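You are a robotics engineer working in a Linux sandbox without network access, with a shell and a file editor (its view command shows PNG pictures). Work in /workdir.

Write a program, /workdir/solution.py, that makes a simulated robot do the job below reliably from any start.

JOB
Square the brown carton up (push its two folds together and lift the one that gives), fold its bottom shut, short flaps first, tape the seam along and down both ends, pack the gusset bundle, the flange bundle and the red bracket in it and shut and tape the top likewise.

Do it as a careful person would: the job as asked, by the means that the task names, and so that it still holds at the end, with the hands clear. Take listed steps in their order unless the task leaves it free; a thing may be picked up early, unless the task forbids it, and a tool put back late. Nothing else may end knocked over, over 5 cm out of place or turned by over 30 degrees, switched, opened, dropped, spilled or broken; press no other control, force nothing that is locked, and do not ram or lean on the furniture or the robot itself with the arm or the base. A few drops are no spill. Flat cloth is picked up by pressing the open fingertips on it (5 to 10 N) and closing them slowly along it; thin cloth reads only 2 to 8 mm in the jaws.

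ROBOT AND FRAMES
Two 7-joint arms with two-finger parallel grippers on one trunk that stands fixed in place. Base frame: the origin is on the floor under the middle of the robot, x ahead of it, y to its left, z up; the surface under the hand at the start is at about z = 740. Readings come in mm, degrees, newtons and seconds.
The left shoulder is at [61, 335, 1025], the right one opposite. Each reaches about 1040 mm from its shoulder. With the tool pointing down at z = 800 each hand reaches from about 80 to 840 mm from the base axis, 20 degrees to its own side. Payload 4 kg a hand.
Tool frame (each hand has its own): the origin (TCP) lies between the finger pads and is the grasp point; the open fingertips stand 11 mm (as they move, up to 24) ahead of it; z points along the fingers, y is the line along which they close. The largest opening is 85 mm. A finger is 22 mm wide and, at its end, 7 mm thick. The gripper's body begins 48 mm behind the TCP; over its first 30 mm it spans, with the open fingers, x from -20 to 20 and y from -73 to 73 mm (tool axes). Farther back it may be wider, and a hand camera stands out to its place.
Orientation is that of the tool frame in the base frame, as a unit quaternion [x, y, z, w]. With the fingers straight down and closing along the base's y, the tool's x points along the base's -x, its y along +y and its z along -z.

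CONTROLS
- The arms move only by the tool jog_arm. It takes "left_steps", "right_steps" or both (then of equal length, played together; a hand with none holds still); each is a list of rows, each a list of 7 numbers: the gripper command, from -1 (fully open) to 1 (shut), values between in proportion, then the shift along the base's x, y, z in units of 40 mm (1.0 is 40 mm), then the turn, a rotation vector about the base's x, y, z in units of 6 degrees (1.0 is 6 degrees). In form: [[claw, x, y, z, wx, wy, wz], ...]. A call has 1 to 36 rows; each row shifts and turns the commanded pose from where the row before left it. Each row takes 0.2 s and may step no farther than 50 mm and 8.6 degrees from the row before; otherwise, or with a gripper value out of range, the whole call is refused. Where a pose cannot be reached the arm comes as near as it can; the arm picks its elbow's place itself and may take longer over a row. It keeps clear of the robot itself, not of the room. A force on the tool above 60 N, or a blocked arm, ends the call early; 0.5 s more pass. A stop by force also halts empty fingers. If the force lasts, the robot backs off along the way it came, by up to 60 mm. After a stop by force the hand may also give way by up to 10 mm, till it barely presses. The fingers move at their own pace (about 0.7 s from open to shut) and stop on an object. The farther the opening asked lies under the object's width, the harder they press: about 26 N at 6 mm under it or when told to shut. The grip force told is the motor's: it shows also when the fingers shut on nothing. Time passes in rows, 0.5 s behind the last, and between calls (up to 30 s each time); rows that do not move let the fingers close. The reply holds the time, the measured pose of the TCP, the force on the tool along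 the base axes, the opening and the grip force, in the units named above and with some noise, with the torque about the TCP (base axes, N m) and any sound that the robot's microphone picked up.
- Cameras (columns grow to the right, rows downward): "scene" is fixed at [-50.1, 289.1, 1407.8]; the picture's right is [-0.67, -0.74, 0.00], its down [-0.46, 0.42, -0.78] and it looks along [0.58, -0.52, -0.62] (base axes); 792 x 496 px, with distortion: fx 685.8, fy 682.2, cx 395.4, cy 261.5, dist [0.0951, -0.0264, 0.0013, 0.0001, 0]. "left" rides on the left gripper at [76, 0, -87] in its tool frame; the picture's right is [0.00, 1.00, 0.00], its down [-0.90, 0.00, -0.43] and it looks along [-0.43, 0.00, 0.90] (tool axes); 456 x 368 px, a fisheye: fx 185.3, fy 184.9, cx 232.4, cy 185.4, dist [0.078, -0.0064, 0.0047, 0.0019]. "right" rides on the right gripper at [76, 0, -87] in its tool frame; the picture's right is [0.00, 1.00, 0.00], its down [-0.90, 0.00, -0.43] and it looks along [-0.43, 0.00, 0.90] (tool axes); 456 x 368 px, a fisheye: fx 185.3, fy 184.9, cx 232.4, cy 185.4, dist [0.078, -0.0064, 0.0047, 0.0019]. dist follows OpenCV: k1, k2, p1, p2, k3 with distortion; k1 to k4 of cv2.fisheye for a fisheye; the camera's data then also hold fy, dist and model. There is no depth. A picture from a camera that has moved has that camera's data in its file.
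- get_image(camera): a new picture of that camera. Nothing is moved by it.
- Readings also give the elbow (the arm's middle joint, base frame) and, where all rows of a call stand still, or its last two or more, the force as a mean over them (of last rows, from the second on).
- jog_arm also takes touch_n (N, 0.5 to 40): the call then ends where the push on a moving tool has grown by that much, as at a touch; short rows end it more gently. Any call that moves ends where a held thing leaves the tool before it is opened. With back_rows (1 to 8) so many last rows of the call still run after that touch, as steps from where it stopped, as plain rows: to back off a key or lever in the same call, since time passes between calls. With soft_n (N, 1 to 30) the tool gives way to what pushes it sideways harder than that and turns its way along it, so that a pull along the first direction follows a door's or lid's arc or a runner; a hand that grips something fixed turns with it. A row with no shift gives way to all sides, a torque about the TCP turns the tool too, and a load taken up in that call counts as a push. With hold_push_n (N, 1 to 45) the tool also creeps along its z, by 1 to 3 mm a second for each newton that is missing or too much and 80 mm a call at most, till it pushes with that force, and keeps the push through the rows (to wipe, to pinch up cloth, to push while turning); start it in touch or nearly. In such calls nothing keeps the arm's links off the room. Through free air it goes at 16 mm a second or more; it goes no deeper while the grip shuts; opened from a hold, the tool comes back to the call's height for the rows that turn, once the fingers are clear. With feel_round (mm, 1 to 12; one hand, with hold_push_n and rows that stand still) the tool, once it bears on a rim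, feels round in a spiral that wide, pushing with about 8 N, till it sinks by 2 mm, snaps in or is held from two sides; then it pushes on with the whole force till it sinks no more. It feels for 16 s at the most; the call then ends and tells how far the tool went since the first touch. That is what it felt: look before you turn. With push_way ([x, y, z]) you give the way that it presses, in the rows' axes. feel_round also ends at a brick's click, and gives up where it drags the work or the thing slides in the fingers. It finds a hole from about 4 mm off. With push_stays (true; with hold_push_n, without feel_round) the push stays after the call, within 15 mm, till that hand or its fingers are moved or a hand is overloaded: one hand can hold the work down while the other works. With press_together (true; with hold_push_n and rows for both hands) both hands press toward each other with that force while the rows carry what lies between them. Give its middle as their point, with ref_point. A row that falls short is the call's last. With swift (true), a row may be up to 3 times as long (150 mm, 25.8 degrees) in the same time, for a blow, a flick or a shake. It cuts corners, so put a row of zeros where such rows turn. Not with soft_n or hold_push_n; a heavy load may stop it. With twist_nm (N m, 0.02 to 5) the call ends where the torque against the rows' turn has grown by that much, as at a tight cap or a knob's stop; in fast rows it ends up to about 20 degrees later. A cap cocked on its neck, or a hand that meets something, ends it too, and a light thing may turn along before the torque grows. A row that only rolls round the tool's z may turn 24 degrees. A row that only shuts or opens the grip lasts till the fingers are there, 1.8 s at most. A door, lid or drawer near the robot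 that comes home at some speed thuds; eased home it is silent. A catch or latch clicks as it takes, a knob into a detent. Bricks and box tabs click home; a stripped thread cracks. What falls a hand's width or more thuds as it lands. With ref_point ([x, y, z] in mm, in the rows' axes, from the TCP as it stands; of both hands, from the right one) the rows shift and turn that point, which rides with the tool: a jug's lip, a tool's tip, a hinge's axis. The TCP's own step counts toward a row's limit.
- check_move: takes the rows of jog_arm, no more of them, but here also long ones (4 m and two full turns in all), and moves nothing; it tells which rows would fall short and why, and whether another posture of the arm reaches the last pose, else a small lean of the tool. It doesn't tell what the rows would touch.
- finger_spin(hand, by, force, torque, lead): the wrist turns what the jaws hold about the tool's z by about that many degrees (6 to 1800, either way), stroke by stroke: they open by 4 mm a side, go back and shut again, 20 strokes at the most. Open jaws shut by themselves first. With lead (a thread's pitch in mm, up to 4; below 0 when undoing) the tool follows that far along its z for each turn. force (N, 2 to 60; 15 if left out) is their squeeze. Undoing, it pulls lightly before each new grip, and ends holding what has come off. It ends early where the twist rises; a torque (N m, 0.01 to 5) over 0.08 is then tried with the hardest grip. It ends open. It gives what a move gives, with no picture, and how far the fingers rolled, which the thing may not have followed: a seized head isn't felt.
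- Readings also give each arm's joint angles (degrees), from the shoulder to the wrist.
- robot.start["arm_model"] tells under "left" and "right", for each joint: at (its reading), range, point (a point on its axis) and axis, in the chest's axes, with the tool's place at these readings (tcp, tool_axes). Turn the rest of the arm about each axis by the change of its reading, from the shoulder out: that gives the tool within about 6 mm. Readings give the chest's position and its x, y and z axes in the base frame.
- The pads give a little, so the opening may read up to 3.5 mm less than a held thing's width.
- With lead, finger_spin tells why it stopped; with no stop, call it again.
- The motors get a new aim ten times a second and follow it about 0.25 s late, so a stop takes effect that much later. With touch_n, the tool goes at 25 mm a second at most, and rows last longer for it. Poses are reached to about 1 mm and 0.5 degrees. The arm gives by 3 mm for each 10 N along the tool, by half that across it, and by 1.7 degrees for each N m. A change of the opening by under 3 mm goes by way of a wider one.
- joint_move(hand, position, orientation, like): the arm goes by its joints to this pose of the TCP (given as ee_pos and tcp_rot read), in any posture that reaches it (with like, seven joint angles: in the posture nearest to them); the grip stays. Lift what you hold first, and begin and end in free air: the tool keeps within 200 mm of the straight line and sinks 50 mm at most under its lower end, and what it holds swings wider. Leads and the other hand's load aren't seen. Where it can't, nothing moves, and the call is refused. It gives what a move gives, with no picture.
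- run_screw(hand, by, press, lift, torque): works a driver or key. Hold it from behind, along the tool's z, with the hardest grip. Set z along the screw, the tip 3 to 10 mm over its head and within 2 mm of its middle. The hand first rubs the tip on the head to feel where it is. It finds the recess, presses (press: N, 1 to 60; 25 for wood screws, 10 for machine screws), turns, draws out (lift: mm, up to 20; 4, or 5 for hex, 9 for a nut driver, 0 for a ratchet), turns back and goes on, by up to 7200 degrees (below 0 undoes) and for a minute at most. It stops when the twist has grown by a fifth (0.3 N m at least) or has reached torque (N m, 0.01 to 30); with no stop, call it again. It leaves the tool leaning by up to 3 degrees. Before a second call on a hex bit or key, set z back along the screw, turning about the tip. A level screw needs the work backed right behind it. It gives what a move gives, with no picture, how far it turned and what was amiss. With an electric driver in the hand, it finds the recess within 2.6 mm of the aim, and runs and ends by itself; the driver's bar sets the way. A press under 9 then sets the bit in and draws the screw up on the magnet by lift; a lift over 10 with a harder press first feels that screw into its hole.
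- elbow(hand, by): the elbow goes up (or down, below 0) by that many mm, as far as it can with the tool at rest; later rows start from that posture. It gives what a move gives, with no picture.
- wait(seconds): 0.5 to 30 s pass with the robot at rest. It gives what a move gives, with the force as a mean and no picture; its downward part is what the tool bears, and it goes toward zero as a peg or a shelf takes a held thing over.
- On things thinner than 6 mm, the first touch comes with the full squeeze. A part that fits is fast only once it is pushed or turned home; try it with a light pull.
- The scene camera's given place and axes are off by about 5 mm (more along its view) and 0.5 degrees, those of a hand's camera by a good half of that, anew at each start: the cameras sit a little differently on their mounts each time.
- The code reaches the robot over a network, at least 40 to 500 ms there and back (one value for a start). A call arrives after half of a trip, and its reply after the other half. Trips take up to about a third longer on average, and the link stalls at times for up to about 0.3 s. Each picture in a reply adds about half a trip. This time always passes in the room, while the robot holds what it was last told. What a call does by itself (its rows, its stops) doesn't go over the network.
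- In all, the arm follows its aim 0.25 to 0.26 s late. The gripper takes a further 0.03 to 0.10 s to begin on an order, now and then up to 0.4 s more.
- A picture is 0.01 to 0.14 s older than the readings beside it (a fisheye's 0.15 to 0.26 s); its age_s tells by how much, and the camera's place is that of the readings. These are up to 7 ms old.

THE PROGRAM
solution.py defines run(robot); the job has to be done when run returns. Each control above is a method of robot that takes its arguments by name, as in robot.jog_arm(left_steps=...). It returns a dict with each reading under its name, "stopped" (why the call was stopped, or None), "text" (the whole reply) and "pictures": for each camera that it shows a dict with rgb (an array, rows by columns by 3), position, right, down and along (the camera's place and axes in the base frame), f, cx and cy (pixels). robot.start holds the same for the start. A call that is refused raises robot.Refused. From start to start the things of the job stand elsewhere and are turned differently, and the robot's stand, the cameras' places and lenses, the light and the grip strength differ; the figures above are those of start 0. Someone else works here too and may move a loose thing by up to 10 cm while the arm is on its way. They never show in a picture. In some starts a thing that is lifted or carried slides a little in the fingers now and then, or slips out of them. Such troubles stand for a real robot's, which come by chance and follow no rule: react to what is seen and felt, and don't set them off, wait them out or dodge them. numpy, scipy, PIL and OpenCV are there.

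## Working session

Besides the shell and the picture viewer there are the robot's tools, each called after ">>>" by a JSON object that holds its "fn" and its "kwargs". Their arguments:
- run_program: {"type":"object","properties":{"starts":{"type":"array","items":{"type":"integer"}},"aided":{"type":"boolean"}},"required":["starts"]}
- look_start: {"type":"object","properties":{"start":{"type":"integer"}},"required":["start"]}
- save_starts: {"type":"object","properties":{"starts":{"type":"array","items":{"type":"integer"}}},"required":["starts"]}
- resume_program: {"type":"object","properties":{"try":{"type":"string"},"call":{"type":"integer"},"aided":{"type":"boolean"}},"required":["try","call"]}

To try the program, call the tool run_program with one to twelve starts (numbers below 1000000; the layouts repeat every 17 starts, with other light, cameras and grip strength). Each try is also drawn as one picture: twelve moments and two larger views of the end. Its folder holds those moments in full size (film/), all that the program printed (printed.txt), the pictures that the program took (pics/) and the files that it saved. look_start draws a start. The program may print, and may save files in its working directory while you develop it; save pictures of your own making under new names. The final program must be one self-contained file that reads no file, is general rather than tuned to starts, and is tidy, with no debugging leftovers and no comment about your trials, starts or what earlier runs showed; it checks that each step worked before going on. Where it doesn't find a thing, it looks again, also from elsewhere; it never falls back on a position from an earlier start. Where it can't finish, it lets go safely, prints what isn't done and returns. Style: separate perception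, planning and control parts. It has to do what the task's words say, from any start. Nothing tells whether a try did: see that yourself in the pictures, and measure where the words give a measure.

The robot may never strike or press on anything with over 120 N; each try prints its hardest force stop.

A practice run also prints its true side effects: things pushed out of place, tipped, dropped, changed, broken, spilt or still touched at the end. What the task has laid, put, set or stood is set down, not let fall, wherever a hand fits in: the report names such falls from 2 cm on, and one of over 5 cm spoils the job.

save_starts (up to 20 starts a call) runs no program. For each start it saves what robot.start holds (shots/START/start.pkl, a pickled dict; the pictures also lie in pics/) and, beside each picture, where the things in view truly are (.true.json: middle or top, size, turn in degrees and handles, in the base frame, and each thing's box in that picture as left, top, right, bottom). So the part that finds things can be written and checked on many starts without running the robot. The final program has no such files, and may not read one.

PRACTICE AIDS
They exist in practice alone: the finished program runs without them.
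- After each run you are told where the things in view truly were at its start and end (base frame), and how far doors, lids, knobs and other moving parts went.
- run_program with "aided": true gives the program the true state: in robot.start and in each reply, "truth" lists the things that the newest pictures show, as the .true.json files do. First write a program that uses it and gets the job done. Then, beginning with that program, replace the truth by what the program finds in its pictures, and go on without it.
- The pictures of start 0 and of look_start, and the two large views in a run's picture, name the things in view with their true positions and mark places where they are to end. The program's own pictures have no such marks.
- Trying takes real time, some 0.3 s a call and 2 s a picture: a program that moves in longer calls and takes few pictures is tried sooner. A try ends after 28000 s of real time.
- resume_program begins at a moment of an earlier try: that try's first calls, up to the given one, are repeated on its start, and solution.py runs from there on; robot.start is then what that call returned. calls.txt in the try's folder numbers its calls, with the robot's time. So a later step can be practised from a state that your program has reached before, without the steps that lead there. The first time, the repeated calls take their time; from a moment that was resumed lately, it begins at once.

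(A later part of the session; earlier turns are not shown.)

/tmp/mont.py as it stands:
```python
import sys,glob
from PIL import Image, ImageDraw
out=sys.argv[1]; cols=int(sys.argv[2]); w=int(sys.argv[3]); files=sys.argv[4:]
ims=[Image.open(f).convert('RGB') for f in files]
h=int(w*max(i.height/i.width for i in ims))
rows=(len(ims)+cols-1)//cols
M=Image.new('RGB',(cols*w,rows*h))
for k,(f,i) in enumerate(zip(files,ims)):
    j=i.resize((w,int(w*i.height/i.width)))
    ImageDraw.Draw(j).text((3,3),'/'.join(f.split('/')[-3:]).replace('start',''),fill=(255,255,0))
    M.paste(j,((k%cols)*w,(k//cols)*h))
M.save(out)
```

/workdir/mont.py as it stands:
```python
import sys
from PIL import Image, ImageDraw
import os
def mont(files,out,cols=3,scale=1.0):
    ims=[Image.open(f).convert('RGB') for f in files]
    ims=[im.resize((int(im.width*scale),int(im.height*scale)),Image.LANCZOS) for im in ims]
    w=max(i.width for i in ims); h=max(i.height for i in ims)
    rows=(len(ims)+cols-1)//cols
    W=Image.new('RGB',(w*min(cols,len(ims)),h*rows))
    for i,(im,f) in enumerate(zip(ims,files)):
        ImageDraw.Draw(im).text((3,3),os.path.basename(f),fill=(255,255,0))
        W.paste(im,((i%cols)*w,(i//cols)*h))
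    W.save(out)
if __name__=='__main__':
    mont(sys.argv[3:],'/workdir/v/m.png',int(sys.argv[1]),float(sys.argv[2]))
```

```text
truly, at the start (base frame, mm): brown carton middle [533.0, -165.0, 742.0], turned -83.0 degrees; gusset bundle middle [536.0, 22.0, 754.0], turned -3.0 degrees; brown carton inside top [491.0, -170.0, 818.0], turned -83.0 degrees; flange bundle middle [541.0, 117.0, 757.0], turned -3.0 degrees; red bracket middle [545.0, 212.0, 763.0], turned -3.0 degrees; green goods tray middle [541.0, 117.0, 745.0], turned -3.0 degrees; brown carton back bottom flap middle [465.0, -324.0, 751.0], turned to 0.0 degrees (shut 90.0, open 0.0); brown carton back wall middle [550.0, -314.0, 751.0], turned to 178.0 degrees (shut 90.0, open 0.0); brown carton right bottom flap middle [472.0, -359.0, 744.0], turned to -0.0 degrees (shut 90.0, open 0.0); brown carton front bottom flap middle [447.0, -175.0, 742.0], turned to 0.0 degrees (shut 90.0, open 0.0); brown carton left bottom flap middle [447.0, -140.0, 748.0], turned to 0.0 degrees (shut 90.0, open 0.0); brown carton right wall middle [554.0, -349.0, 744.0], turned to 2.0 degrees (shut 90.0, open 0.0); brown carton left wall middle [529.0, -131.0, 748.0], turned to 2.0 degrees (shut 90.0, open 0.0); brown carton back top flap middle [636.0, -304.0, 751.0], turned to -0.0 degrees (shut 90.0, open 0.0); brown carton right top flap middle [636.0, -340.0, 744.0], turned to -0.0 degrees (shut 90.0, open 0.0); brown carton front top flap middle [619.0, -155.0, 742.0], turned to 0.0 degrees (shut 90.0, open 0.0)
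truly, at the end (base frame, mm): brown carton middle [477.0, -279.0, 790.0], turned -141.0 degrees; brown carton right top flap middle [372.0, -266.0, 834.0], turned to 90.0 degrees (shut 90.0, open 0.0); brown carton left top flap middle [486.0, -172.0, 834.0], turned to 90.0 degrees (shut 90.0, open 0.0); brown carton back top flap middle [405.0, -189.0, 838.0], turned to 90.3 degrees (shut 90.0, open 0.0); brown carton front top flap middle [453.0, -249.0, 838.0], turned to 90.3 degrees (shut 90.0, open 0.0); brown carton right wall middle [342.0, -290.0, 790.0], turned to 90.4 degrees (shut 90.0, open 0.0); brown carton left wall middle [515.0, -148.0, 790.0], turned to 90.4 degrees (shut 90.0, open 0.0); brown carton back wall middle [381.0, -159.0, 790.0], turned to 89.6 degrees (shut 90.0, open 0.0); green goods tray middle [541.0, 118.0, 745.0], turned -3.0 degrees; carton leaflet middle [811.0, -286.0, 873.0], turned -99.0 degrees
truly, parts that move: brown carton back bottom flap turns from 90 (shut) to 0 (open) degrees: 0 at the start, 0 to 90.7 on the way, 90 at the end; brown carton back wall turns from 90 (shut) to 0 (open) degrees: 178 at the start, 45 to 178 on the way, 89.6 at the end; brown carton right bottom flap turns from 90 (shut) to 0 (open) degrees: -0 at the start, -0 to 158.6 on the way, 89.7 at the end; brown carton front bottom flap turns from 90 (shut) to 0 (open) degrees: 0 at the start, 0 to 90.8 on the way, 90 at the end; brown carton left bottom flap turns from 90 (shut) to 0 (open) degrees: 0 at the start, 0 to 158.1 on the way, 89.7 at the end; brown carton right wall turns from 90 (shut) to 0 (open) degrees: 2 at the start, 2 to 135 on the way, 90.4 at the end; brown carton left wall turns from 90 (shut) to 0 (open) degrees: 2 at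 the start, 2 to 135 on the way, 90.4 at the end; brown carton back top flap turns from 90 (shut) to 0 (open) degrees: -0 at the start, -1.3 to 90.3 on the way, 90.3 at the end
Trying to square the carton up: there was no room for the fingers beside a fold.
Not yet done: square the carton up.
The carton is packed, shut and taped.

start 216: the program ran to its end; ended at 1062 s after 403 calls; force stops 0; side effects: none; picture: runs/087_start216/film.png
truly, at the start (base frame, mm): brown carton middle [366.0, -111.0, 742.0], turned -75.0 degrees; gusset bundle middle [629.0, 166.0, 754.0], turned 96.0 degrees; brown carton inside top [325.0, -121.0, 818.0], turned -75.0 degrees; flange bundle middle [534.0, 155.0, 757.0], turned 96.0 degrees; red bracket middle [440.0, 145.0, 763.0], turned 96.0 degrees; green goods tray middle [534.0, 155.0, 745.0], turned 96.0 degrees; brown carton back wall middle [404.0, -256.0, 751.0], turned to 178.0 degrees (shut 90.0, open 0.0); brown carton back top flap middle [487.0, -234.0, 751.0], turned to 0.0 degrees (shut 90.0, open 0.0); brown carton front top flap middle [449.0, -89.0, 742.0], turned to 0.0 degrees (shut 90.0, open 0.0); brown carton left top flap middle [437.0, -56.0, 748.0], turned to 0.0 degrees (shut 90.0, open 0.0); brown carton left wall middle [357.0, -77.0, 748.0], turned to 2.0 degrees (shut 90.0, open 0.0); brown carton back bottom flap middle [320.0, -277.0, 751.0], turned to 0.0 degrees (shut 90.0, open 0.0); brown carton front bottom flap middle [282.0, -132.0, 742.0], turned to 0.0 degrees (shut 90.0, open 0.0); brown carton left bottom flap middle [277.0, -97.0, 748.0], turned to 0.0 degrees (shut 90.0, open 0.0); carton leaflet middle [733.0, -210.0, 873.0], turned -110.0 degrees
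truly, at the end (base frame, mm): brown carton middle [475.0, -282.0, 790.0], turned -141.0 degrees; brown carton right top flap middle [369.0, -269.0, 834.0], turned to 90.0 degrees (shut 90.0, open 0.0); brown carton left top flap middle [483.0, -176.0, 834.0], turned to 90.0 degrees (shut 90.0, open 0.0); brown carton back top flap middle [401.0, -193.0, 838.0], turned to 90.3 degrees (shut 90.0, open 0.0); brown carton front top flap middle [451.0, -253.0, 838.0], turned to 90.3 degrees (shut 90.0, open 0.0); brown carton right wall middle [339.0, -293.0, 790.0], turned to 89.7 degrees (shut 90.0, open 0.0); brown carton left wall middle [513.0, -152.0, 790.0], turned to 89.7 degrees (shut 90.0, open 0.0); brown carton back wall middle [377.0, -163.0, 790.0], turned to 90.3 degrees (shut 90.0, open 0.0); carton leaflet middle [733.0, -210.0, 873.0], turned -110.0 degrees; green goods tray middle [534.0, 155.0, 745.0], turned 96.0 degrees
truly, parts that move: brown carton back wall turns from 90 (shut) to 0 (open) degrees: 178 at the start, 45 to 178 on the way, 90.3 at the end; brown carton back top flap turns from 90 (shut) to 0 (open) degrees: 0 at the start, -0.9 to 90.3 on the way, 90.3 at the end; brown carton front top flap turns from 90 (shut) to 0 (open) degrees: 0 at the start, -2.1 to 90.3 on the way, 90.3 at the end; brown carton left top flap turns from 90 (shut) to 0 (open) degrees: 0 at the start, 0 to 143.2 on the way, 90 at the end; brown carton left wall turns from 90 (shut) to 0 (open) degrees: 2 at the start, 2 to 135 on the way, 89.7 at the end; brown carton back bottom flap turns from 90 (shut) to 0 (open) degrees: 0 at the start, 0 to 90.8 on the way, 90 at the end; brown carton front bottom flap turns from 90 (shut) to 0 (open) degrees: 0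 at the start, 0 to 90.7 on the way, 90 at the end; brown carton left bottom flap turns from 90 (shut) to 0 (open) degrees: 0 at the start, 0 to 156.6 on the way, 89.7 at the end
The red bracket has slipped out of the hand.
Not yet done: pack the red bracket.
The carton is packed, shut and taped.

start 217: the program ran to its end; ended at 1220 s after 485 calls; force stops 0; side effects: none; picture: runs/087_start217/film.png
truly, at the start (base frame, mm): brown carton middle [414.0, -178.0, 742.0], turned -90.0 degrees; gusset bundle middle [397.0, 185.0, 754.0], turned -137.0 degrees; brown carton inside top [372.0, -178.0, 818.0], turned -90.0 degrees; flange bundle middle [461.0, 115.0, 757.0], turned -137.0 degrees; red bracket middle [526.0, 45.0, 763.0], turned -137.0 degrees; green goods tray middle [461.0, 115.0, 745.0], turned -137.0 degrees; brown carton back top flap middle [501.0, -328.0, 751.0], turned to 0.0 degrees (shut 90.0, open 0.0); brown carton back wall middle [415.0, -328.0, 751.0], turned to 178.0 degrees (shut 90.0, open 0.0); brown carton back bottom flap middle [328.0, -328.0, 751.0], turned to 0.0 degrees (shut 90.0, open 0.0); brown carton front top flap middle [500.0, -178.0, 742.0], turned to 0.0 degrees (shut 90.0, open 0.0); brown carton left top flap middle [496.0, -143.0, 748.0], turned to 0.0 degrees (shut 90.0, open 0.0); brown carton left wall middle [414.0, -143.0, 748.0], turned to 2.0 degrees (shut 90.0, open 0.0); brown carton front bottom flap middle [328.0, -178.0, 742.0], turned to 0.0 degrees (shut 90.0, open 0.0); brown carton left bottom flap middle [331.0, -143.0, 748.0], turned to 0.0 degrees (shut 90.0, open 0.0); carton leaflet middle [782.0, -171.0, 873.0], turned -95.0 degrees; red tape gun middle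 [482.0, -627.0, 769.0], turned 21.0 degrees
truly, at the end (base frame, mm): brown carton middle [477.0, -279.0, 790.0], turned -141.0 degrees; brown carton right top flap middle [372.0, -266.0, 834.0], turned to 90.0 degrees (shut 90.0, open 0.0); brown carton left top flap middle [486.0, -173.0, 834.0], turned to 90.0 degrees (shut 90.0, open 0.0); brown carton back top flap middle [405.0, -189.0, 838.0], turned to 90.3 degrees (shut 90.0, open 0.0); brown carton front top flap middle [453.0, -250.0, 838.0], turned to 90.3 degrees (shut 90.0, open 0.0); brown carton right wall middle [342.0, -290.0, 790.0], turned to 90.4 degrees (shut 90.0, open 0.0); brown carton left wall middle [516.0, -149.0, 790.0], turned to 90.4 degrees (shut 90.0, open 0.0); brown carton back wall middle [381.0, -160.0, 790.0], turned to 89.6 degrees (shut 90.0, open 0.0); carton leaflet middle [782.0, -171.0, 873.0], turned -95.0 degrees; green goods tray middle [461.0, 115.0, 745.0], turned -138.0 degrees
truly, parts that move: brown carton back top flap turns from 90 (shut) to 0 (open) degrees: 0 at the start, -0.4 to 90.3 on the way, 90.3 at the end; brown carton back wall turns from 90 (shut) to 0 (open) degrees: 178 at the start, 45 to 178 on the way, 89.6 at the end; brown carton back bottom flap turns from 90 (shut) to 0 (open) degrees: 0 at the start, 0 to 90.7 on the way, 90 at the end; brown carton front top flap turns from 90 (shut) to 0 (open) degrees: 0 at the start, -3.1 to 90.3 on the way, 90.3 at the end; brown carton left top flap turns from 90 (shut) to 0 (open) degrees: 0 at the start, 0 to 144.3 on the way, 90 at the end; brown carton left wall turns from 90 (shut) to 0 (open) degrees: 2 at the start, 2 to 135 on the way, 90.4 at the end; brown carton front bottom flap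 turns from 90 (shut) to 0 (open) degrees: 0 at the start, 0 to 90.8 on the way, 90 at the end; brown carton left bottom flap turns from 90 (shut) to 0 (open) degrees: 0 at the start, 0 to 159.3 on the way, 89.7 at the end
Trying to tape the top: the tape gun has slipped out of the hand.
Not yet done: tape the top.
Trying to tape the top: the tape gun has slipped out of the hand.
Not yet done: tape the top.
The carton is packed, shut and taped.

start 218: the program ran to its end; ended at 995 s after 376 calls; force stops 0; side effects: none; picture: runs/087_start218/film.png
truly, at the start (base frame, mm): brown carton middle [488.0, -124.0, 742.0], turned -75.0 degrees; gusset bundle middle [370.0, 203.0, 754.0], turned -87.0 degrees; brown carton inside top [448.0, -135.0, 818.0], turned -75.0 degrees; flange bundle middle [465.0, 207.0, 757.0], turned -87.0 degrees; red bracket middle [560.0, 211.0, 763.0], turned -87.0 degrees; green goods tray middle [465.0, 207.0, 745.0], turned -87.0 degrees; brown carton left bottom flap middle [400.0, -111.0, 748.0], turned to 0.0 degrees (shut 90.0, open 0.0); brown carton front bottom flap middle [405.0, -146.0, 742.0], turned to 0.0 degrees (shut 90.0, open 0.0); brown carton left wall middle [479.0, -90.0, 748.0], turned to 2.0 degrees (shut 90.0, open 0.0); brown carton back bottom flap middle [444.0, -291.0, 751.0], turned to 0.0 degrees (shut 90.0, open 0.0); brown carton back wall middle [527.0, -269.0, 751.0], turned to 178.0 degrees (shut 90.0, open 0.0); brown carton right bottom flap middle [457.0, -324.0, 744.0], turned to -0.0 degrees (shut 90.0, open 0.0); brown carton left top flap middle [559.0, -69.0, 748.0], turned to 0.0 degrees (shut 90.0, open 0.0); brown carton front top flap middle [572.0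, -101.0, 742.0], turned to 0.0 degrees (shut 90.0, open 0.0); brown carton right wall middle [536.0, -303.0, 744.0], turned to 2.0 degrees (shut 90.0, open 0.0); brown carton back top flap middle [610.0, -246.0, 751.0], turned to 0.0 degrees (shut 90.0, open 0.0)
truly, at the end (base frame, mm): brown carton middle [475.0, -280.0, 790.0], turned -141.0 degrees; brown carton left top flap middle [482.0, -175.0, 834.0], turned to 90.0 degrees (shut 90.0, open 0.0); brown carton right top flap middle [368.0, -267.0, 834.0], turned to 90.0 degrees (shut 90.0, open 0.0); brown carton back top flap middle [400.0, -192.0, 838.0], turned to 90.3 degrees (shut 90.0, open 0.0); brown carton front top flap middle [451.0, -250.0, 838.0], turned to 90.3 degrees (shut 90.0, open 0.0); brown carton left wall middle [512.0, -150.0, 790.0], turned to 88.9 degrees (shut 90.0, open 0.0); brown carton right wall middle [339.0, -292.0, 790.0], turned to 88.9 degrees (shut 90.0, open 0.0); brown carton back wall middle [375.0, -163.0, 790.0], turned to 91.1 degrees (shut 90.0, open 0.0); red tape gun middle [468.0, -481.0, 769.0], turned -8.0 degrees; carton leaflet middle [836.0, -70.0, 873.0], turned -83.0 degrees
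truly, parts that move: brown carton left bottom flap turns from 90 (shut) to 0 (open) degrees: 0 at the start, 0 to 157.9 on the way, 89.7 at the end; brown carton front bottom flap turns from 90 (shut) to 0 (open) degrees: 0 at the start, 0 to 90.6 on the way, 90 at the end; brown carton left wall turns from 90 (shut) to 0 (open) degrees: 2 at the start, 2 to 135 on the way, 88.9 at the end; brown carton back bottom flap turns from 90 (shut) to 0 (open) degrees: 0 at the start, 0 to 90.7 on the way, 90 at the end; brown carton back wall turns from 90 (shut) to 0 (open) degrees: 178 at the start, 45 to 178 on the way, 91.1 at the end; brown carton right bottom flap turns from 90 (shut) to 0 (open) degrees: -0 at the start, -0 to 159.5 on the way, 89.7 at the end; brown carton left top flap turns from 90 (shut) to 0 (open) degrees: 0 at the start, 0 to 144.4 on the way, 90 at the end; brown carton front top flap turns from 90 (shut) to 0 (open) degrees: 0 at the start, -1.5 to 90.3 on the way, 90.3 at the end
The carton is packed, shut and taped.

start 219: the program ran to its end; ended at 1012 s after 369 calls; force stops 0; side effects: none; picture: runs/087_start219/film.png
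truly, at the start (base frame, mm): brown carton middle [441.0, -180.0, 742.0], turned -90.0 degrees; gusset bundle middle [406.0, 61.0, 754.0], turned -56.0 degrees; brown carton inside top [398.0, -180.0, 818.0], turned -90.0 degrees; flange bundle middle [485.0, 114.0, 757.0], turned -56.0 degrees; red bracket middle [564.0, 168.0, 763.0], turned -56.0 degrees; brown carton back wall middle [441.0, -330.0, 751.0], turned to 178.0 degrees (shut 90.0, open 0.0); brown carton back top flap middle [527.0, -330.0, 751.0], turned to 0.0 degrees (shut 90.0, open 0.0); green goods tray middle [485.0, 114.0, 745.0], turned -56.0 degrees; brown carton right wall middle [441.0, -365.0, 744.0], turned to 2.0 degrees (shut 90.0, open 0.0); brown carton right top flap middle [523.0, -365.0, 744.0], turned to -0.0 degrees (shut 90.0, open 0.0); brown carton back bottom flap middle [354.0, -330.0, 751.0], turned to 0.0 degrees (shut 90.0, open 0.0); brown carton front top flap middle [527.0, -180.0, 742.0], turned to 0.0 degrees (shut 90.0, open 0.0); brown carton left wall middle [441.0, -145.0, 748.0], turned to 2.0 degrees (shut 90.0, open 0.0); brown carton left top flap middle [523.0, -145.0, 748.0], turned to 0.0 degrees (shut 90.0, open 0.0); brown carton right bottom flap middle [358.0, -365.0, 744.0], turned to -0.0 degrees (shut 90.0, open 0.0); brown carton front bottom flap middle [354.0, -180.0, 742.0], turned to 0.0 degrees (shut 90.0, open 0.0)
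truly, at the end (base frame, mm): brown carton middle [476.0, -280.0, 790.0], turned -141.0 degrees; brown carton right top flap middle [370.0, -267.0, 834.0], turned to 90.0 degrees (shut 90.0, open 0.0); brown carton left top flap middle [484.0, -174.0, 834.0], turned to 90.0 degrees (shut 90.0, open 0.0); brown carton back top flap middle [403.0, -191.0, 838.0], turned to 90.3 degrees (shut 90.0, open 0.0); brown carton front top flap middle [452.0, -251.0, 838.0], turned to 90.3 degrees (shut 90.0, open 0.0); brown carton right wall middle [341.0, -291.0, 790.0], turned to 89.9 degrees (shut 90.0, open 0.0); brown carton left wall middle [514.0, -150.0, 790.0], turned to 89.9 degrees (shut 90.0, open 0.0); brown carton back wall middle [379.0, -161.0, 790.0], turned to 90.1 degrees (shut 90.0, open 0.0); green goods tray middle [485.0, 114.0, 745.0], turned -56.0 degrees; carton leaflet middle [810.0, -255.0, 873.0], turned -90.0 degrees; red tape gun middle [475.0, -591.0, 769.0], turned 0.0 degrees
truly, parts that move: brown carton back wall turns from 90 (shut) to 0 (open) degrees: 178 at the start, 45 to 178 on the way, 90.1 at the end; brown carton back top flap turns from 90 (shut) to 0 (open) degrees: 0 at the start, 0 to 90.3 on the way, 90.3 at the end; brown carton right wall turns from 90 (shut) to 0 (open) degrees: 2 at the start, 2 to 135 on the way, 89.9 at the end; brown carton right top flap turns from 90 (shut) to 0 (open) degrees: -0 at the start, -0 to 144 on the way, 90 at the end; brown carton back bottom flap turns from 90 (shut) to 0 (open) degrees: 0 at the start, 0 to 90.7 on the way, 90 at the end; brown carton front top flap turns from 90 (shut) to 0 (open) degrees: 0 at the start, -3.5 to 90.3 on the way, 90.3 at the end; brown carton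 left wall turns from 90 (shut) to 0 (open) degrees: 2 at the start, 2 to 135 on the way, 89.9 at the end; brown carton left top flap turns from 90 (shut) to 0 (open) degrees: 0 at the start, 0 to 142.8 on the way, 90 at the end
The carton is packed, shut and taped.

start 220: the program ran to its end; ended at 981 s after 377 calls; force stops 0; side effects: none; picture: runs/087_start220/film.png
truly, at the start (base frame, mm): brown carton middle [396.0, -166.0, 742.0], turned -109.0 degrees; gusset bundle middle [680.0, 192.0, 754.0], turned 90.0 degrees; brown carton inside top [356.0, -152.0, 818.0], turned -109.0 degrees; flange bundle middle [585.0, 192.0, 757.0], turned 90.0 degrees; red bracket middle [490.0, 192.0, 763.0], turned 90.0 degrees; green goods tray middle [585.0, 192.0, 745.0], turned 90.0 degrees; brown carton back top flap middle [428.0, -336.0, 751.0], turned to 0.0 degrees (shut 90.0, open 0.0); brown carton front top flap middle [477.0, -194.0, 742.0], turned to 0.0 degrees (shut 90.0, open 0.0); brown carton left top flap middle [485.0, -160.0, 748.0], turned to 0.0 degrees (shut 90.0, open 0.0); brown carton back wall middle [346.0, -307.0, 751.0], turned to 178.0 degrees (shut 90.0, open 0.0); brown carton left wall middle [407.0, -132.0, 748.0], turned to 2.0 degrees (shut 90.0, open 0.0); carton leaflet middle [732.0, -151.0, 873.0], turned -95.0 degrees; brown carton back bottom flap middle [265.0, -278.0, 751.0], turned to 0.0 degrees (shut 90.0, open 0.0); brown carton front bottom flap middle [314.0, -137.0, 742.0], turned to 0.0 degrees (shut 90.0, open 0.0); brown carton left bottom flap middle [329.0, -105.0, 748.0], turned to 0.0 degrees (shut 90.0, open 0.0); red tape gun middle [482.0, -547.0, 769.0], turned -14.0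 degrees
truly, at the end (base frame, mm): brown carton middle [517.0, -197.0, 790.0], turned -91.0 degrees; gusset bundle middle [441.0, -254.0, 756.0], turned 0.0 degrees; brown carton inside top [440.0, -196.0, 748.0], turned -91.0 degrees; flange bundle middle [585.0, 192.0, 757.0], turned 90.0 degrees; red bracket middle [490.0, 192.0, 763.0], turned 90.0 degrees; brown carton back top flap middle [363.0, -196.0, 876.0], turned to -1.0 degrees (shut 90.0, open 0.0); brown carton left top flap middle [442.0, -85.0, 872.0], turned to -0.0 degrees (shut 90.0, open 0.0); brown carton front top flap middle [517.0, -197.0, 876.0], turned to -0.5 degrees (shut 90.0, open 0.0); brown carton right top flap middle [438.0, -309.0, 872.0], turned to -0.0 degrees (shut 90.0, open 0.0); brown carton left wall middle [442.0, -85.0, 790.0], turned to 89.4 degrees (shut 90.0, open 0.0); brown carton back wall middle [363.0, -196.0, 790.0], turned to 90.6 degrees (shut 90.0, open 0.0); red tape gun middle [479.0, -545.0, 769.0], turned -14.0 degrees; brown carton left bottom flap middle [441.0, -123.0, 748.0], turned to 93.6 degrees (shut 90.0, open 0.0); brown carton right wall middle [438.0, -309.0, 790.0], turned to 89.4 degrees (shut 90.0, open 0.0); brown carton back bottom flap middle [401.0, -197.0, 742.0], turned to 90.3 degrees (shut 90.0, open 0.0); brown carton front bottom flap middle [479.0, -197.0, 742.0], turned to 90.4 degrees (shut 90.0, open 0.0)
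truly, parts that move: brown carton back top flap turns from 90 (shut) to 0 (open) degrees: 0 at the start, -1 to 2.5 on the way, -1 at the end; brown carton front top flap turns from 90 (shut) to 0 (open) degrees: 0 at the start, -0.8 to 2.2 on the way, -0.5 at the end; brown carton left top flap turns from 90 (shut) to 0 (open) degrees: 0 at the start, 0 to 0 on the way, -0 at the end; brown carton back wall turns from 90 (shut) to 0 (open) degrees: 178 at the start, 45 to 178 on the way, 90.6 at the end; brown carton left wall turns from 90 (shut) to 0 (open) degrees: 2 at the start, 2 to 135 on the way, 89.4 at the end; brown carton back bottom flap turns from 90 (shut) to 0 (open) degrees: 0 at the start, 0 to 90.7 on the way, 90.3 at the end; brown carton front bottom flap turns from 90 (shut) to 0 (open) degrees: 0 at the start, 0 to 90.7 on the way, 90.4 at the end; brown carton left bottom flap turns from 90 (shut) to 0 (open) degrees: 0 at the start, 0 to 158.7 on the way, 93.6 at the end
Trying to pack the gusset bundle: the gusset bundle does not stay where it was seen.
Not yet done: pack the gusset bundle.
  return _methods._mean(a, axis=axis, dtype=dtype,
  ret = ret.dtype.type(ret / rcount)
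Trying to pack the flange bundle: the flange bundle does not stay where it was seen.
Not yet done: pack the flange bundle.
Trying to pack the flange bundle: the flange bundle does not stay where it was seen.
Not yet done: pack the flange bundle.
Trying to pack the flange bundle: the flange bundle does not stay where it was seen.
Not yet done: pack the flange bundle.
Trying to pack the flange bundle: the flange bundle does not stay where it was seen.
Not yet done: pack the flange bundle.
Trying to pack the flange bundle: the flange bundle does not stay where it was seen.
Not yet done: pack the flange bundle.
Trying to pack the flange bundle: the flange bundle does not stay where it was seen.
Not yet done: pack the flange bundle.
Trying to pack the flange bundle: the flange bundle does not stay where it was seen.
Not yet done: pack the flange bundle.
Not done: pack the flange bundle, pack the red bracket, fold the short top flaps, fold the long top flaps, tape the top, put the tape gun back after the top.

start 221: the program ran to its end; ended at 977 s after 376 calls; force stops 0; side effects: none; picture: runs/087_start221/film.png
truly, at the start (base frame, mm): brown carton middle [462.0, -197.0, 742.0], turned -69.0 degrees; gusset bundle middle [494.0, 88.0, 754.0], turned -97.0 degrees; brown carton inside top [423.0, -212.0, 818.0], turned -69.0 degrees; flange bundle middle [588.0, 76.0, 757.0], turned -97.0 degrees; red bracket middle [682.0, 63.0, 763.0], turned -97.0 degrees; brown carton back bottom flap middle [436.0, -368.0, 751.0], turned to 0.0 degrees (shut 90.0, open 0.0); brown carton back wall middle [516.0, -337.0, 751.0], turned to 178.0 degrees (shut 90.0, open 0.0); brown carton right bottom flap middle [452.0, -399.0, 744.0], turned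 to -0.0 degrees (shut 90.0, open 0.0); brown carton right wall middle [529.0, -370.0, 744.0], turned to 2.0 degrees (shut 90.0, open 0.0); brown carton front bottom flap middle [382.0, -228.0, 742.0], turned to 0.0 degrees (shut 90.0, open 0.0); brown carton left bottom flap middle [372.0, -194.0, 748.0], turned to 0.0 degrees (shut 90.0, open 0.0); brown carton left wall middle [449.0, -164.0, 748.0], turned to 2.0 degrees (shut 90.0, open 0.0); brown carton back top flap middle [597.0, -306.0, 751.0], turned to 0.0 degrees (shut 90.0, open 0.0); brown carton right top flap middle [606.0, -340.0, 744.0], turned to -0.0 degrees (shut 90.0, open 0.0); green goods tray middle [588.0, 76.0, 745.0], turned -97.0 degrees; brown carton front top flap middle [542.0, -166.0, 742.0], turned to 0.0 degrees (shut 90.0, open 0.0)
truly, at the end (base frame, mm): brown carton middle [474.0, -281.0, 790.0], turned -141.0 degrees; brown carton right top flap middle [369.0, -268.0, 834.0], turned to 90.0 degrees (shut 90.0, open 0.0); brown carton left top flap middle [483.0, -174.0, 834.0], turned to 90.0 degrees (shut 90.0, open 0.0); brown carton back top flap middle [402.0, -191.0, 838.0], turned to 90.3 degrees (shut 90.0, open 0.0); brown carton front top flap middle [450.0, -251.0, 838.0], turned to 90.3 degrees (shut 90.0, open 0.0); brown carton right wall middle [339.0, -292.0, 790.0], turned to 90.1 degrees (shut 90.0, open 0.0); brown carton left wall middle [513.0, -150.0, 790.0], turned to 90.1 degrees (shut 90.0, open 0.0); brown carton back wall middle [378.0, -161.0, 790.0], turned to 89.9 degrees (shut 90.0, open 0.0); green goods tray middle [588.0, 76.0, 745.0], turned -97.0 degrees; carton leaflet middle [795.0, -274.0, 873.0], turned -86.0 degrees
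truly, parts that move: brown carton back bottom flap turns from 90 (shut) to 0 (open) degrees: 0 at the start, 0 to 90.7 on the way, 90 at the end; brown carton back wall turns from 90 (shut) to 0 (open) degrees: 178 at the start, 45 to 178 on the way, 89.9 at the end; brown carton right bottom flap turns from 90 (shut) to 0 (open) degrees: -0 at the start, -0 to 160.6 on the way, 89.7 at the end; brown carton right wall turns from 90 (shut) to 0 (open) degrees: 2 at the start, 2 to 135 on the way, 90.1 at the end; brown carton front bottom flap turns from 90 (shut) to 0 (open) degrees: 0 at the start, 0 to 90.8 on the way, 90 at the end; brown carton left bottom flap turns from 90 (shut) to 0 (open) degrees: 0 at the start, 0 to 156.5 on the way, 89.7 at the end; brown carton left wall turns from 90 (shut) to 0 (open) degrees: 2 at the start, 2 to 135 on the way, 90.1 at the end; brown carton back top flap turns from 90 (shut) to 0 (open) degrees: 0 at the start, 0 to 90.3 on the way, 90.3 at the end
The carton is packed, shut and taped.

start 222: the program ran to its end; ended at 1049 s after 384 calls; force stops 0; side effects: none; picture: runs/087_start222/film.png
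truly, at the start (base frame, mm): brown carton middle [365.0, -205.0, 742.0], turned -97.0 degrees; gusset bundle middle [311.0, 7.0, 754.0], turned -89.0 degrees; brown carton inside top [323.0, -200.0, 818.0], turned -97.0 degrees; flange bundle middle [406.0, 8.0, 757.0], turned -89.0 degrees; red bracket middle [501.0, 9.0, 763.0], turned -89.0 degrees; green goods tray middle [406.0, 8.0, 745.0], turned -89.0 degrees; red tape gun middle [452.0, -542.0, 769.0], turned -12.0 degrees; brown carton left wall middle [369.0, -170.0, 748.0], turned to 2.0 degrees (shut 90.0, open 0.0); brown carton left bottom flap middle [287.0, -160.0, 748.0], turned to 0.0 degrees (shut 90.0, open 0.0); brown carton left top flap middle [451.0, -179.0, 748.0], turned to 0.0 degrees (shut 90.0, open 0.0); brown carton front bottom flap middle [280.0, -195.0, 742.0], turned to 0.0 degrees (shut 90.0, open 0.0); brown carton back top flap middle [434.0, -364.0, 751.0], turned to 0.0 degrees (shut 90.0, open 0.0); brown carton front top flap middle [451.0, -215.0, 742.0], turned to 0.0 degrees (shut 90.0, open 0.0); brown carton right wall middle [344.0, -389.0, 744.0], turned to 2.0 degrees (shut 90.0, open 0.0); brown carton back wall middle [348.0, -354.0, 751.0], turned to 178.0 degrees (shut 90.0, open 0.0); black plug middle [493.0, -845.0, 749.0], turned -90.0 degrees
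truly, at the end (base frame, mm): brown carton middle [475.0, -279.0, 790.0], turned -141.0 degrees; brown carton right top flap middle [369.0, -266.0, 834.0], turned to 90.0 degrees (shut 90.0, open 0.0); brown carton left top flap middle [484.0, -173.0, 834.0], turned to 90.0 degrees (shut 90.0, open 0.0); brown carton back top flap middle [402.0, -190.0, 838.0], turned to 90.3 degrees (shut 90.0, open 0.0); brown carton front top flap middle [451.0, -249.0, 838.0], turned to 90.3 degrees (shut 90.0, open 0.0); brown carton right wall middle [340.0, -290.0, 790.0], turned to 89.7 degrees (shut 90.0, open 0.0); brown carton left wall middle [513.0, -149.0, 790.0], turned to 89.7 degrees (shut 90.0, open 0.0); brown carton back wall middle [378.0, -160.0, 790.0], turned to 90.3 degrees (shut 90.0, open 0.0); carton leaflet middle [718.0, -214.0, 873.0], turned -89.0 degrees; green goods tray middle [406.0, 8.0, 745.0], turned -89.0 degrees; red tape gun middle [446.0, -540.0, 769.0], turned -12.0 degrees
truly, parts that move: brown carton left wall turns from 90 (shut) to 0 (open) degrees: 2 at the start, 2 to 135 on the way, 89.7 at the end; brown carton left bottom flap turns from 90 (shut) to 0 (open) degrees: 0 at the start, 0 to 157.3 on the way, 89.7 at the end; brown carton left top flap turns from 90 (shut) to 0 (open) degrees: 0 at the start, 0 to 144 on the way, 90 at the end; brown carton front bottom flap turns from 90 (shut) to 0 (open) degrees: 0 at the start, 0 to 90.8 on the way, 90 at the end; brown carton back top flap turns from 90 (shut) to 0 (open) degrees: 0 at the start, -0.4 to 90.3 on the way, 90.3 at the end; brown carton front top flap turns from 90 (shut) to 0 (open) degrees: 0 at the start, -2.2 to 90.3 on the way, 90.3 at the end; brown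 carton right wall turns from 90 (shut) to 0 (open) degrees: 2 at the start, 2 to 135 on the way, 89.7 at the end; brown carton back wall turns from 90 (shut) to 0 (open) degrees: 178 at the start, 45 to 178 on the way, 90.3 at the end
Trying to square the carton up: there was no room for the fingers beside a fold.
Not yet done: square the carton up.
The carton is packed, shut and taped.

start 223: the program ran to its end; ended at 1129 s after 451 calls; force stops 0; side effects: none; picture: runs/087_start223/film.png
truly, at the start (base frame, mm): brown carton middle [411.0, -141.0, 742.0], turned -89.0 degrees; gusset bundle middle [633.0, 238.0, 754.0], turned 133.0 degrees; brown carton inside top [368.0, -142.0, 818.0], turned -89.0 degrees; flange bundle middle [563.0, 174.0, 757.0], turned 133.0 degrees; red bracket middle [493.0, 109.0, 763.0], turned 133.0 degrees; green goods tray middle [563.0, 174.0, 745.0], turned 133.0 degrees; brown carton back top flap middle [500.0, -289.0, 751.0], turned to 0.0 degrees (shut 90.0, open 0.0); brown carton back wall middle [414.0, -291.0, 751.0], turned to 178.0 degrees (shut 90.0, open 0.0); brown carton right top flap middle [497.0, -324.0, 744.0], turned to -0.0 degrees (shut 90.0, open 0.0); brown carton right wall middle [415.0, -326.0, 744.0], turned to 2.0 degrees (shut 90.0, open 0.0); brown carton back bottom flap middle [328.0, -293.0, 751.0], turned to 0.0 degrees (shut 90.0, open 0.0); brown carton right bottom flap middle [332.0, -328.0, 744.0], turned to -0.0 degrees (shut 90.0, open 0.0); brown carton front top flap middle [497.0, -139.0, 742.0], turned to 0.0 degrees (shut 90.0, open 0.0); brown carton left top flap middle [492.0, -104.0, 748.0], turned to 0.0 degrees (shut 90.0, open 0.0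); brown carton left wall middle [410.0, -106.0, 748.0], turned to 2.0 degrees (shut 90.0, open 0.0); brown carton front bottom flap middle [324.0, -143.0, 742.0], turned to 0.0 degrees (shut 90.0, open 0.0)
truly, at the end (base frame, mm): brown carton middle [475.0, -279.0, 790.0], turned -141.0 degrees; brown carton right top flap middle [369.0, -266.0, 834.0], turned to 90.0 degrees (shut 90.0, open 0.0); brown carton left top flap middle [484.0, -173.0, 834.0], turned to 90.0 degrees (shut 90.0, open 0.0); brown carton back top flap middle [402.0, -190.0, 838.0], turned to 90.2 degrees (shut 90.0, open 0.0); brown carton front top flap middle [451.0, -250.0, 838.0], turned to 90.3 degrees (shut 90.0, open 0.0); brown carton right wall middle [340.0, -290.0, 790.0], turned to 89.8 degrees (shut 90.0, open 0.0); brown carton left wall middle [514.0, -149.0, 790.0], turned to 89.8 degrees (shut 90.0, open 0.0); brown carton back wall middle [378.0, -160.0, 790.0], turned to 90.2 degrees (shut 90.0, open 0.0); carton leaflet middle [857.0, -141.0, 873.0], turned -90.0 degrees; green goods tray middle [563.0, 174.0, 745.0], turned 133.0 degrees; red tape gun middle [512.0, -535.0, 769.0], turned -29.0 degrees
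truly, parts that move: brown carton back top flap turns from 90 (shut) to 0 (open) degrees: 0 at the start, -0.5 to 90.3 on the way, 90.2 at the end; brown carton back wall turns from 90 (shut) to 0 (open) degrees: 178 at the start, 45 to 178 on the way, 90.2 at the end; brown carton right top flap turns from 90 (shut) to 0 (open) degrees: -0 at the start, -0 to 143.5 on the way, 90 at the end; brown carton right wall turns from 90 (shut) to 0 (open) degrees: 2 at the start, 2 to 135 on the way, 89.8 at the end; brown carton back bottom flap turns from 90 (shut) to 0 (open) degrees: 0 at the start, 0 to 90.8 on the way, 90 at the end; brown carton right bottom flap turns from 90 (shut) to 0 (open) degrees: -0 at the start, -0 to 159.5 on the way, 89.7 at the end; brown carton front top flap turns from 90 (shut) to 0 (open) degrees: 0 at the start, -3 to 90.3 on the way, 90.3 at the end; brown carton left top flap turns from 90 (shut) to 0 (open) degrees: 0 at the start, 0 to 142.3 on the way, 90 at the end
Trying to tape the top: the tape gun does not sit in the fingers as it should.
Not yet done: tape the top.
The carton is packed, shut and taped.
```

```bash
cd /workdir; md5sum solution.py; ls runs/087_start220/pics/*.png | sed 's/.*\///;s/.png//' | sort -n | awk -F_ '$1>=215' | tr '\n' ' '; python3 /tmp/mont.py /tmp/p220.png 4 456 $(ls runs/087_start220/pics/*_left.png | sed 's/.*\///' | sort -n | awk -F_ '$1>=218' | head -24 | sed -n '1,4p;7,10p;15,22p' | sed 's#^#runs/087_start220/pics/#')
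```

```text
935d8c53602179a469aece9912c0afe4  solution.py
224_right 228_left 232_left 235_left 238_left 241_left 245_left 248_left 249_left 251_left 254_left 261_left 270_left 271_left 273_left 277_left 280_left 283_left 286_left 289_left 293_left 294_left 296_left 299_left 302_left 305_left 308_left 312_left 315_left 316_left 318_left 321_left 324_left 327_left 331_left 334_left 337_left 338_left 340_left 343_left 346_left 350_left 353_left 356_left 359_left 360_left 362_left 365_left 368_left 372_left 375_left 378_left 381_left 382_left 384_left 387_left 390_left 394_left 397_left 400_left 403_left 404_left 406_left 409_left 412_left 415_left 419_left 422_left 425_left 426_left 
```

View /tmp/p220.png

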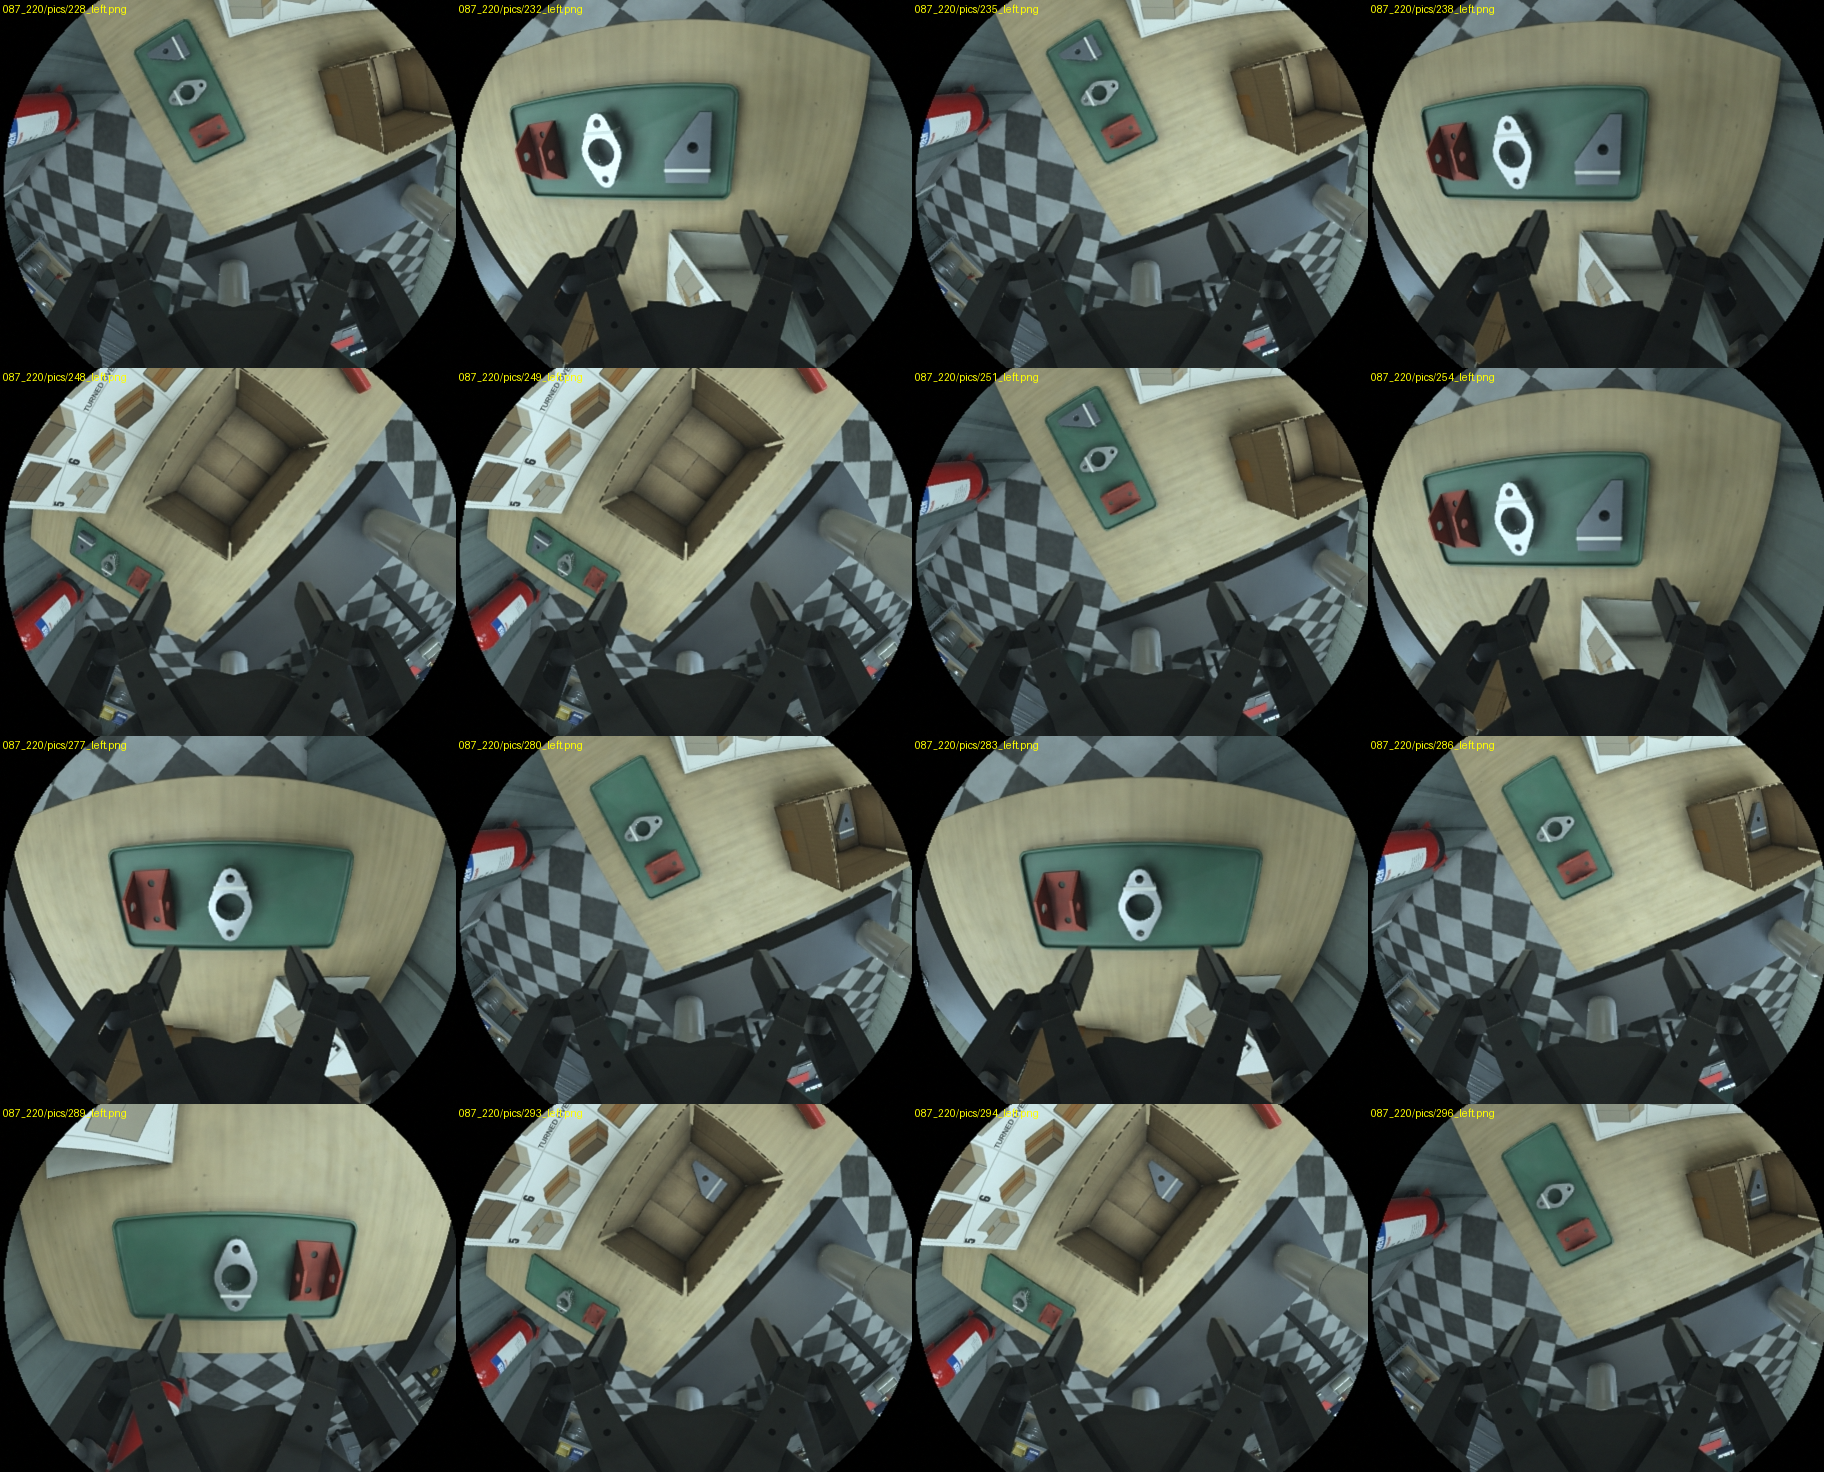

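```bash
cd /workdir && md5sum solution.py && cat /tmp/ovx.py | head -60 && grep -n "def take_good" -A70 src/g_steps.py
```

```text
935d8c53602179a469aece9912c0afe4  solution.py
import sys, pickle, json, glob; sys.path.insert(0,'/workdir')
from solution import *
from PIL import Image
def load(f):
    d=json.load(open(f.replace('.png','.json'))); d['rgb']=np.array(Image.open(f).convert('RGB'))
    for k in ('position','right','down','along'): d[k]=np.array(d[k],float)
    C=np.array([[0,1,0],[-.9,0,-.43],[-.43,0,.9]]); C/=np.linalg.norm(C,axis=1)[:,None]
    R=np.array([d['right'],d['down'],d['along']]).T@C
    d.setdefault('f',d.get('fx'))
    return View(d,Pose(d['position']-R@[76,0,-87],R,85.))
if __name__=='__main__':
    ims=[]
    for n in (204,208,213,243,245,257):
        v=load(f'/workdir/runs/079_start205/pics/{n}_right.png')
        m=np.zeros(v.lit.shape+(3,),np.uint8)
        for c,col in (('wood',(150,120,60)),('green',(0,200,0)),('grey',(200,200,200)),('red',(255,0,0))): m[v.coloured(c)]=col
        ims.append(m); r=find_gun(v)
        print(n,[(round(b.area),round(b.tray,2),round(b.bench,2)) for b in v.blobs('red',769)], r and (r[0].origin.round(),[i for i,l in enumerate(GUN_LIES) if l is r[1]]))
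    Image.fromarray(np.vstack([np.hstack(ims[:3]),np.hstack(ims[3:])])).save('/tmp/ovx.png')
489:    def take_good(self, good):
490-        arms, model = self.arms, self.arms.model["left"]
491-
492-        def find(view, _=None):
493-            return find_good(good, view, self.carton, self.dropped.get(good))
494-
495-        for _ in range(3):
496-            place = self.search("left", self.dropped.get(good, GOODS_SIDE), find, good.name)
497-            place, side, path = way_to_pack(model, good, place, self.carton)
498-            arms.prepare({"left": path})
499-            seen = find(arms.view("left"))
500-            if seen and good.symmetric:
501-                seen = Place(seen.origin, nearest_turn(seen.yaw, place.yaw, 180))
502-            if seen and seen.agrees(place, 15, 8):
503-                break
504-        else:
505-            raise Trouble(f"the {good.name} does not stay where it was seen")
506-        arms.go({"left": on_good(good, seen, 45, 72)})
507-        arms.descend({"left": on_good(good, seen)})
508-        arms.grip("left", 0, rest=5)
509-        if not arms.holds("left"):
510-            raise Trouble(f"the {good.name} is not between the fingers")
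511-        arms.move({"left": [on_good(good, seen, 50),
512-                            model.raised(on_good(good, seen), CARRY_HEIGHT)]})
513-        return seen, side
514-
515-    def set_down(self, good, pose_at):
516-        """Lower the good through pose_at(height) till it touches, and leave it there."""
517-        arms = self.arms
518-        if arms.holds("left"):
519-            arms.go({"left": pose_at(200)})
520-        if arms.holds("left"):
521-            arms.move({"left": [pose_at(95), pose_at(30)]}, speed=80)
522-        if arms.holds("left"):
523-            arms.move({"left": pose_at(-8)}, speed=25, touch_n=5)
524-            letting_go = shifted(arms.aim["left"], Z)._replace(gap=arms.gap("left") + 11)
525-            arms.move({"left": letting_go}, rest=4)
526-        else:
527-            print(f"The {good.name} has slipped out of the hand.")
528-            self.dropped[good] = arms.emptied_over["left"]
529-        arms.move({"left": shifted(arms.aim["left"], -60 * arms.aim["left"].R[:, 2])}, speed=60)
530-        arms.go({"left": pose_at(200)}, rest=3)
531-
532-
533-class Job(Forming, Taping, Packing):
534-    def steps(self):
535-        return [Step("square the carton up", self.square, self.is_square),
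536-                Step("stand it bottom up", self.stand_up, self.is_inverted),
537-                *self.closing("bottom"),
538-                Step("turn it over", self.turn_over, self.is_upright),
539-                *[Step(f"pack the {good.name}", partial(self.pack, good),
540-                       partial(self.is_packed, good)) for good in GOODS],
541-                *self.closing("top")]
542-
543-    def closing(self, end):
544-        return [Step(f"fold the short {end} flaps", self.fold_short, self.short_are_folded),
545-                Step(f"fold the long {end} flaps", self.fold_long, self.long_are_folded),
546-                Step(f"tape the {end}", self.tape, self.is_taped),
547-                Step(f"put the tape gun back after the {end}", self.return_gun, self.gun_is_back,
548-                     needed=False)]
549-
550-    def attempt(self, step, part):
551-        """Run a part of a step, once the gun is out of the hand. Trouble ends with the hands up."""
552-        try:
553-            self.put_gun_down()
554-            return part()
555-        except (Trouble, self.arms.robot.Refused) as trouble:
556-            print(f"Trying to {step.name}: {trouble}.")
557-            self.arms.rise(*HANDS)
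558-            return False
559-
```

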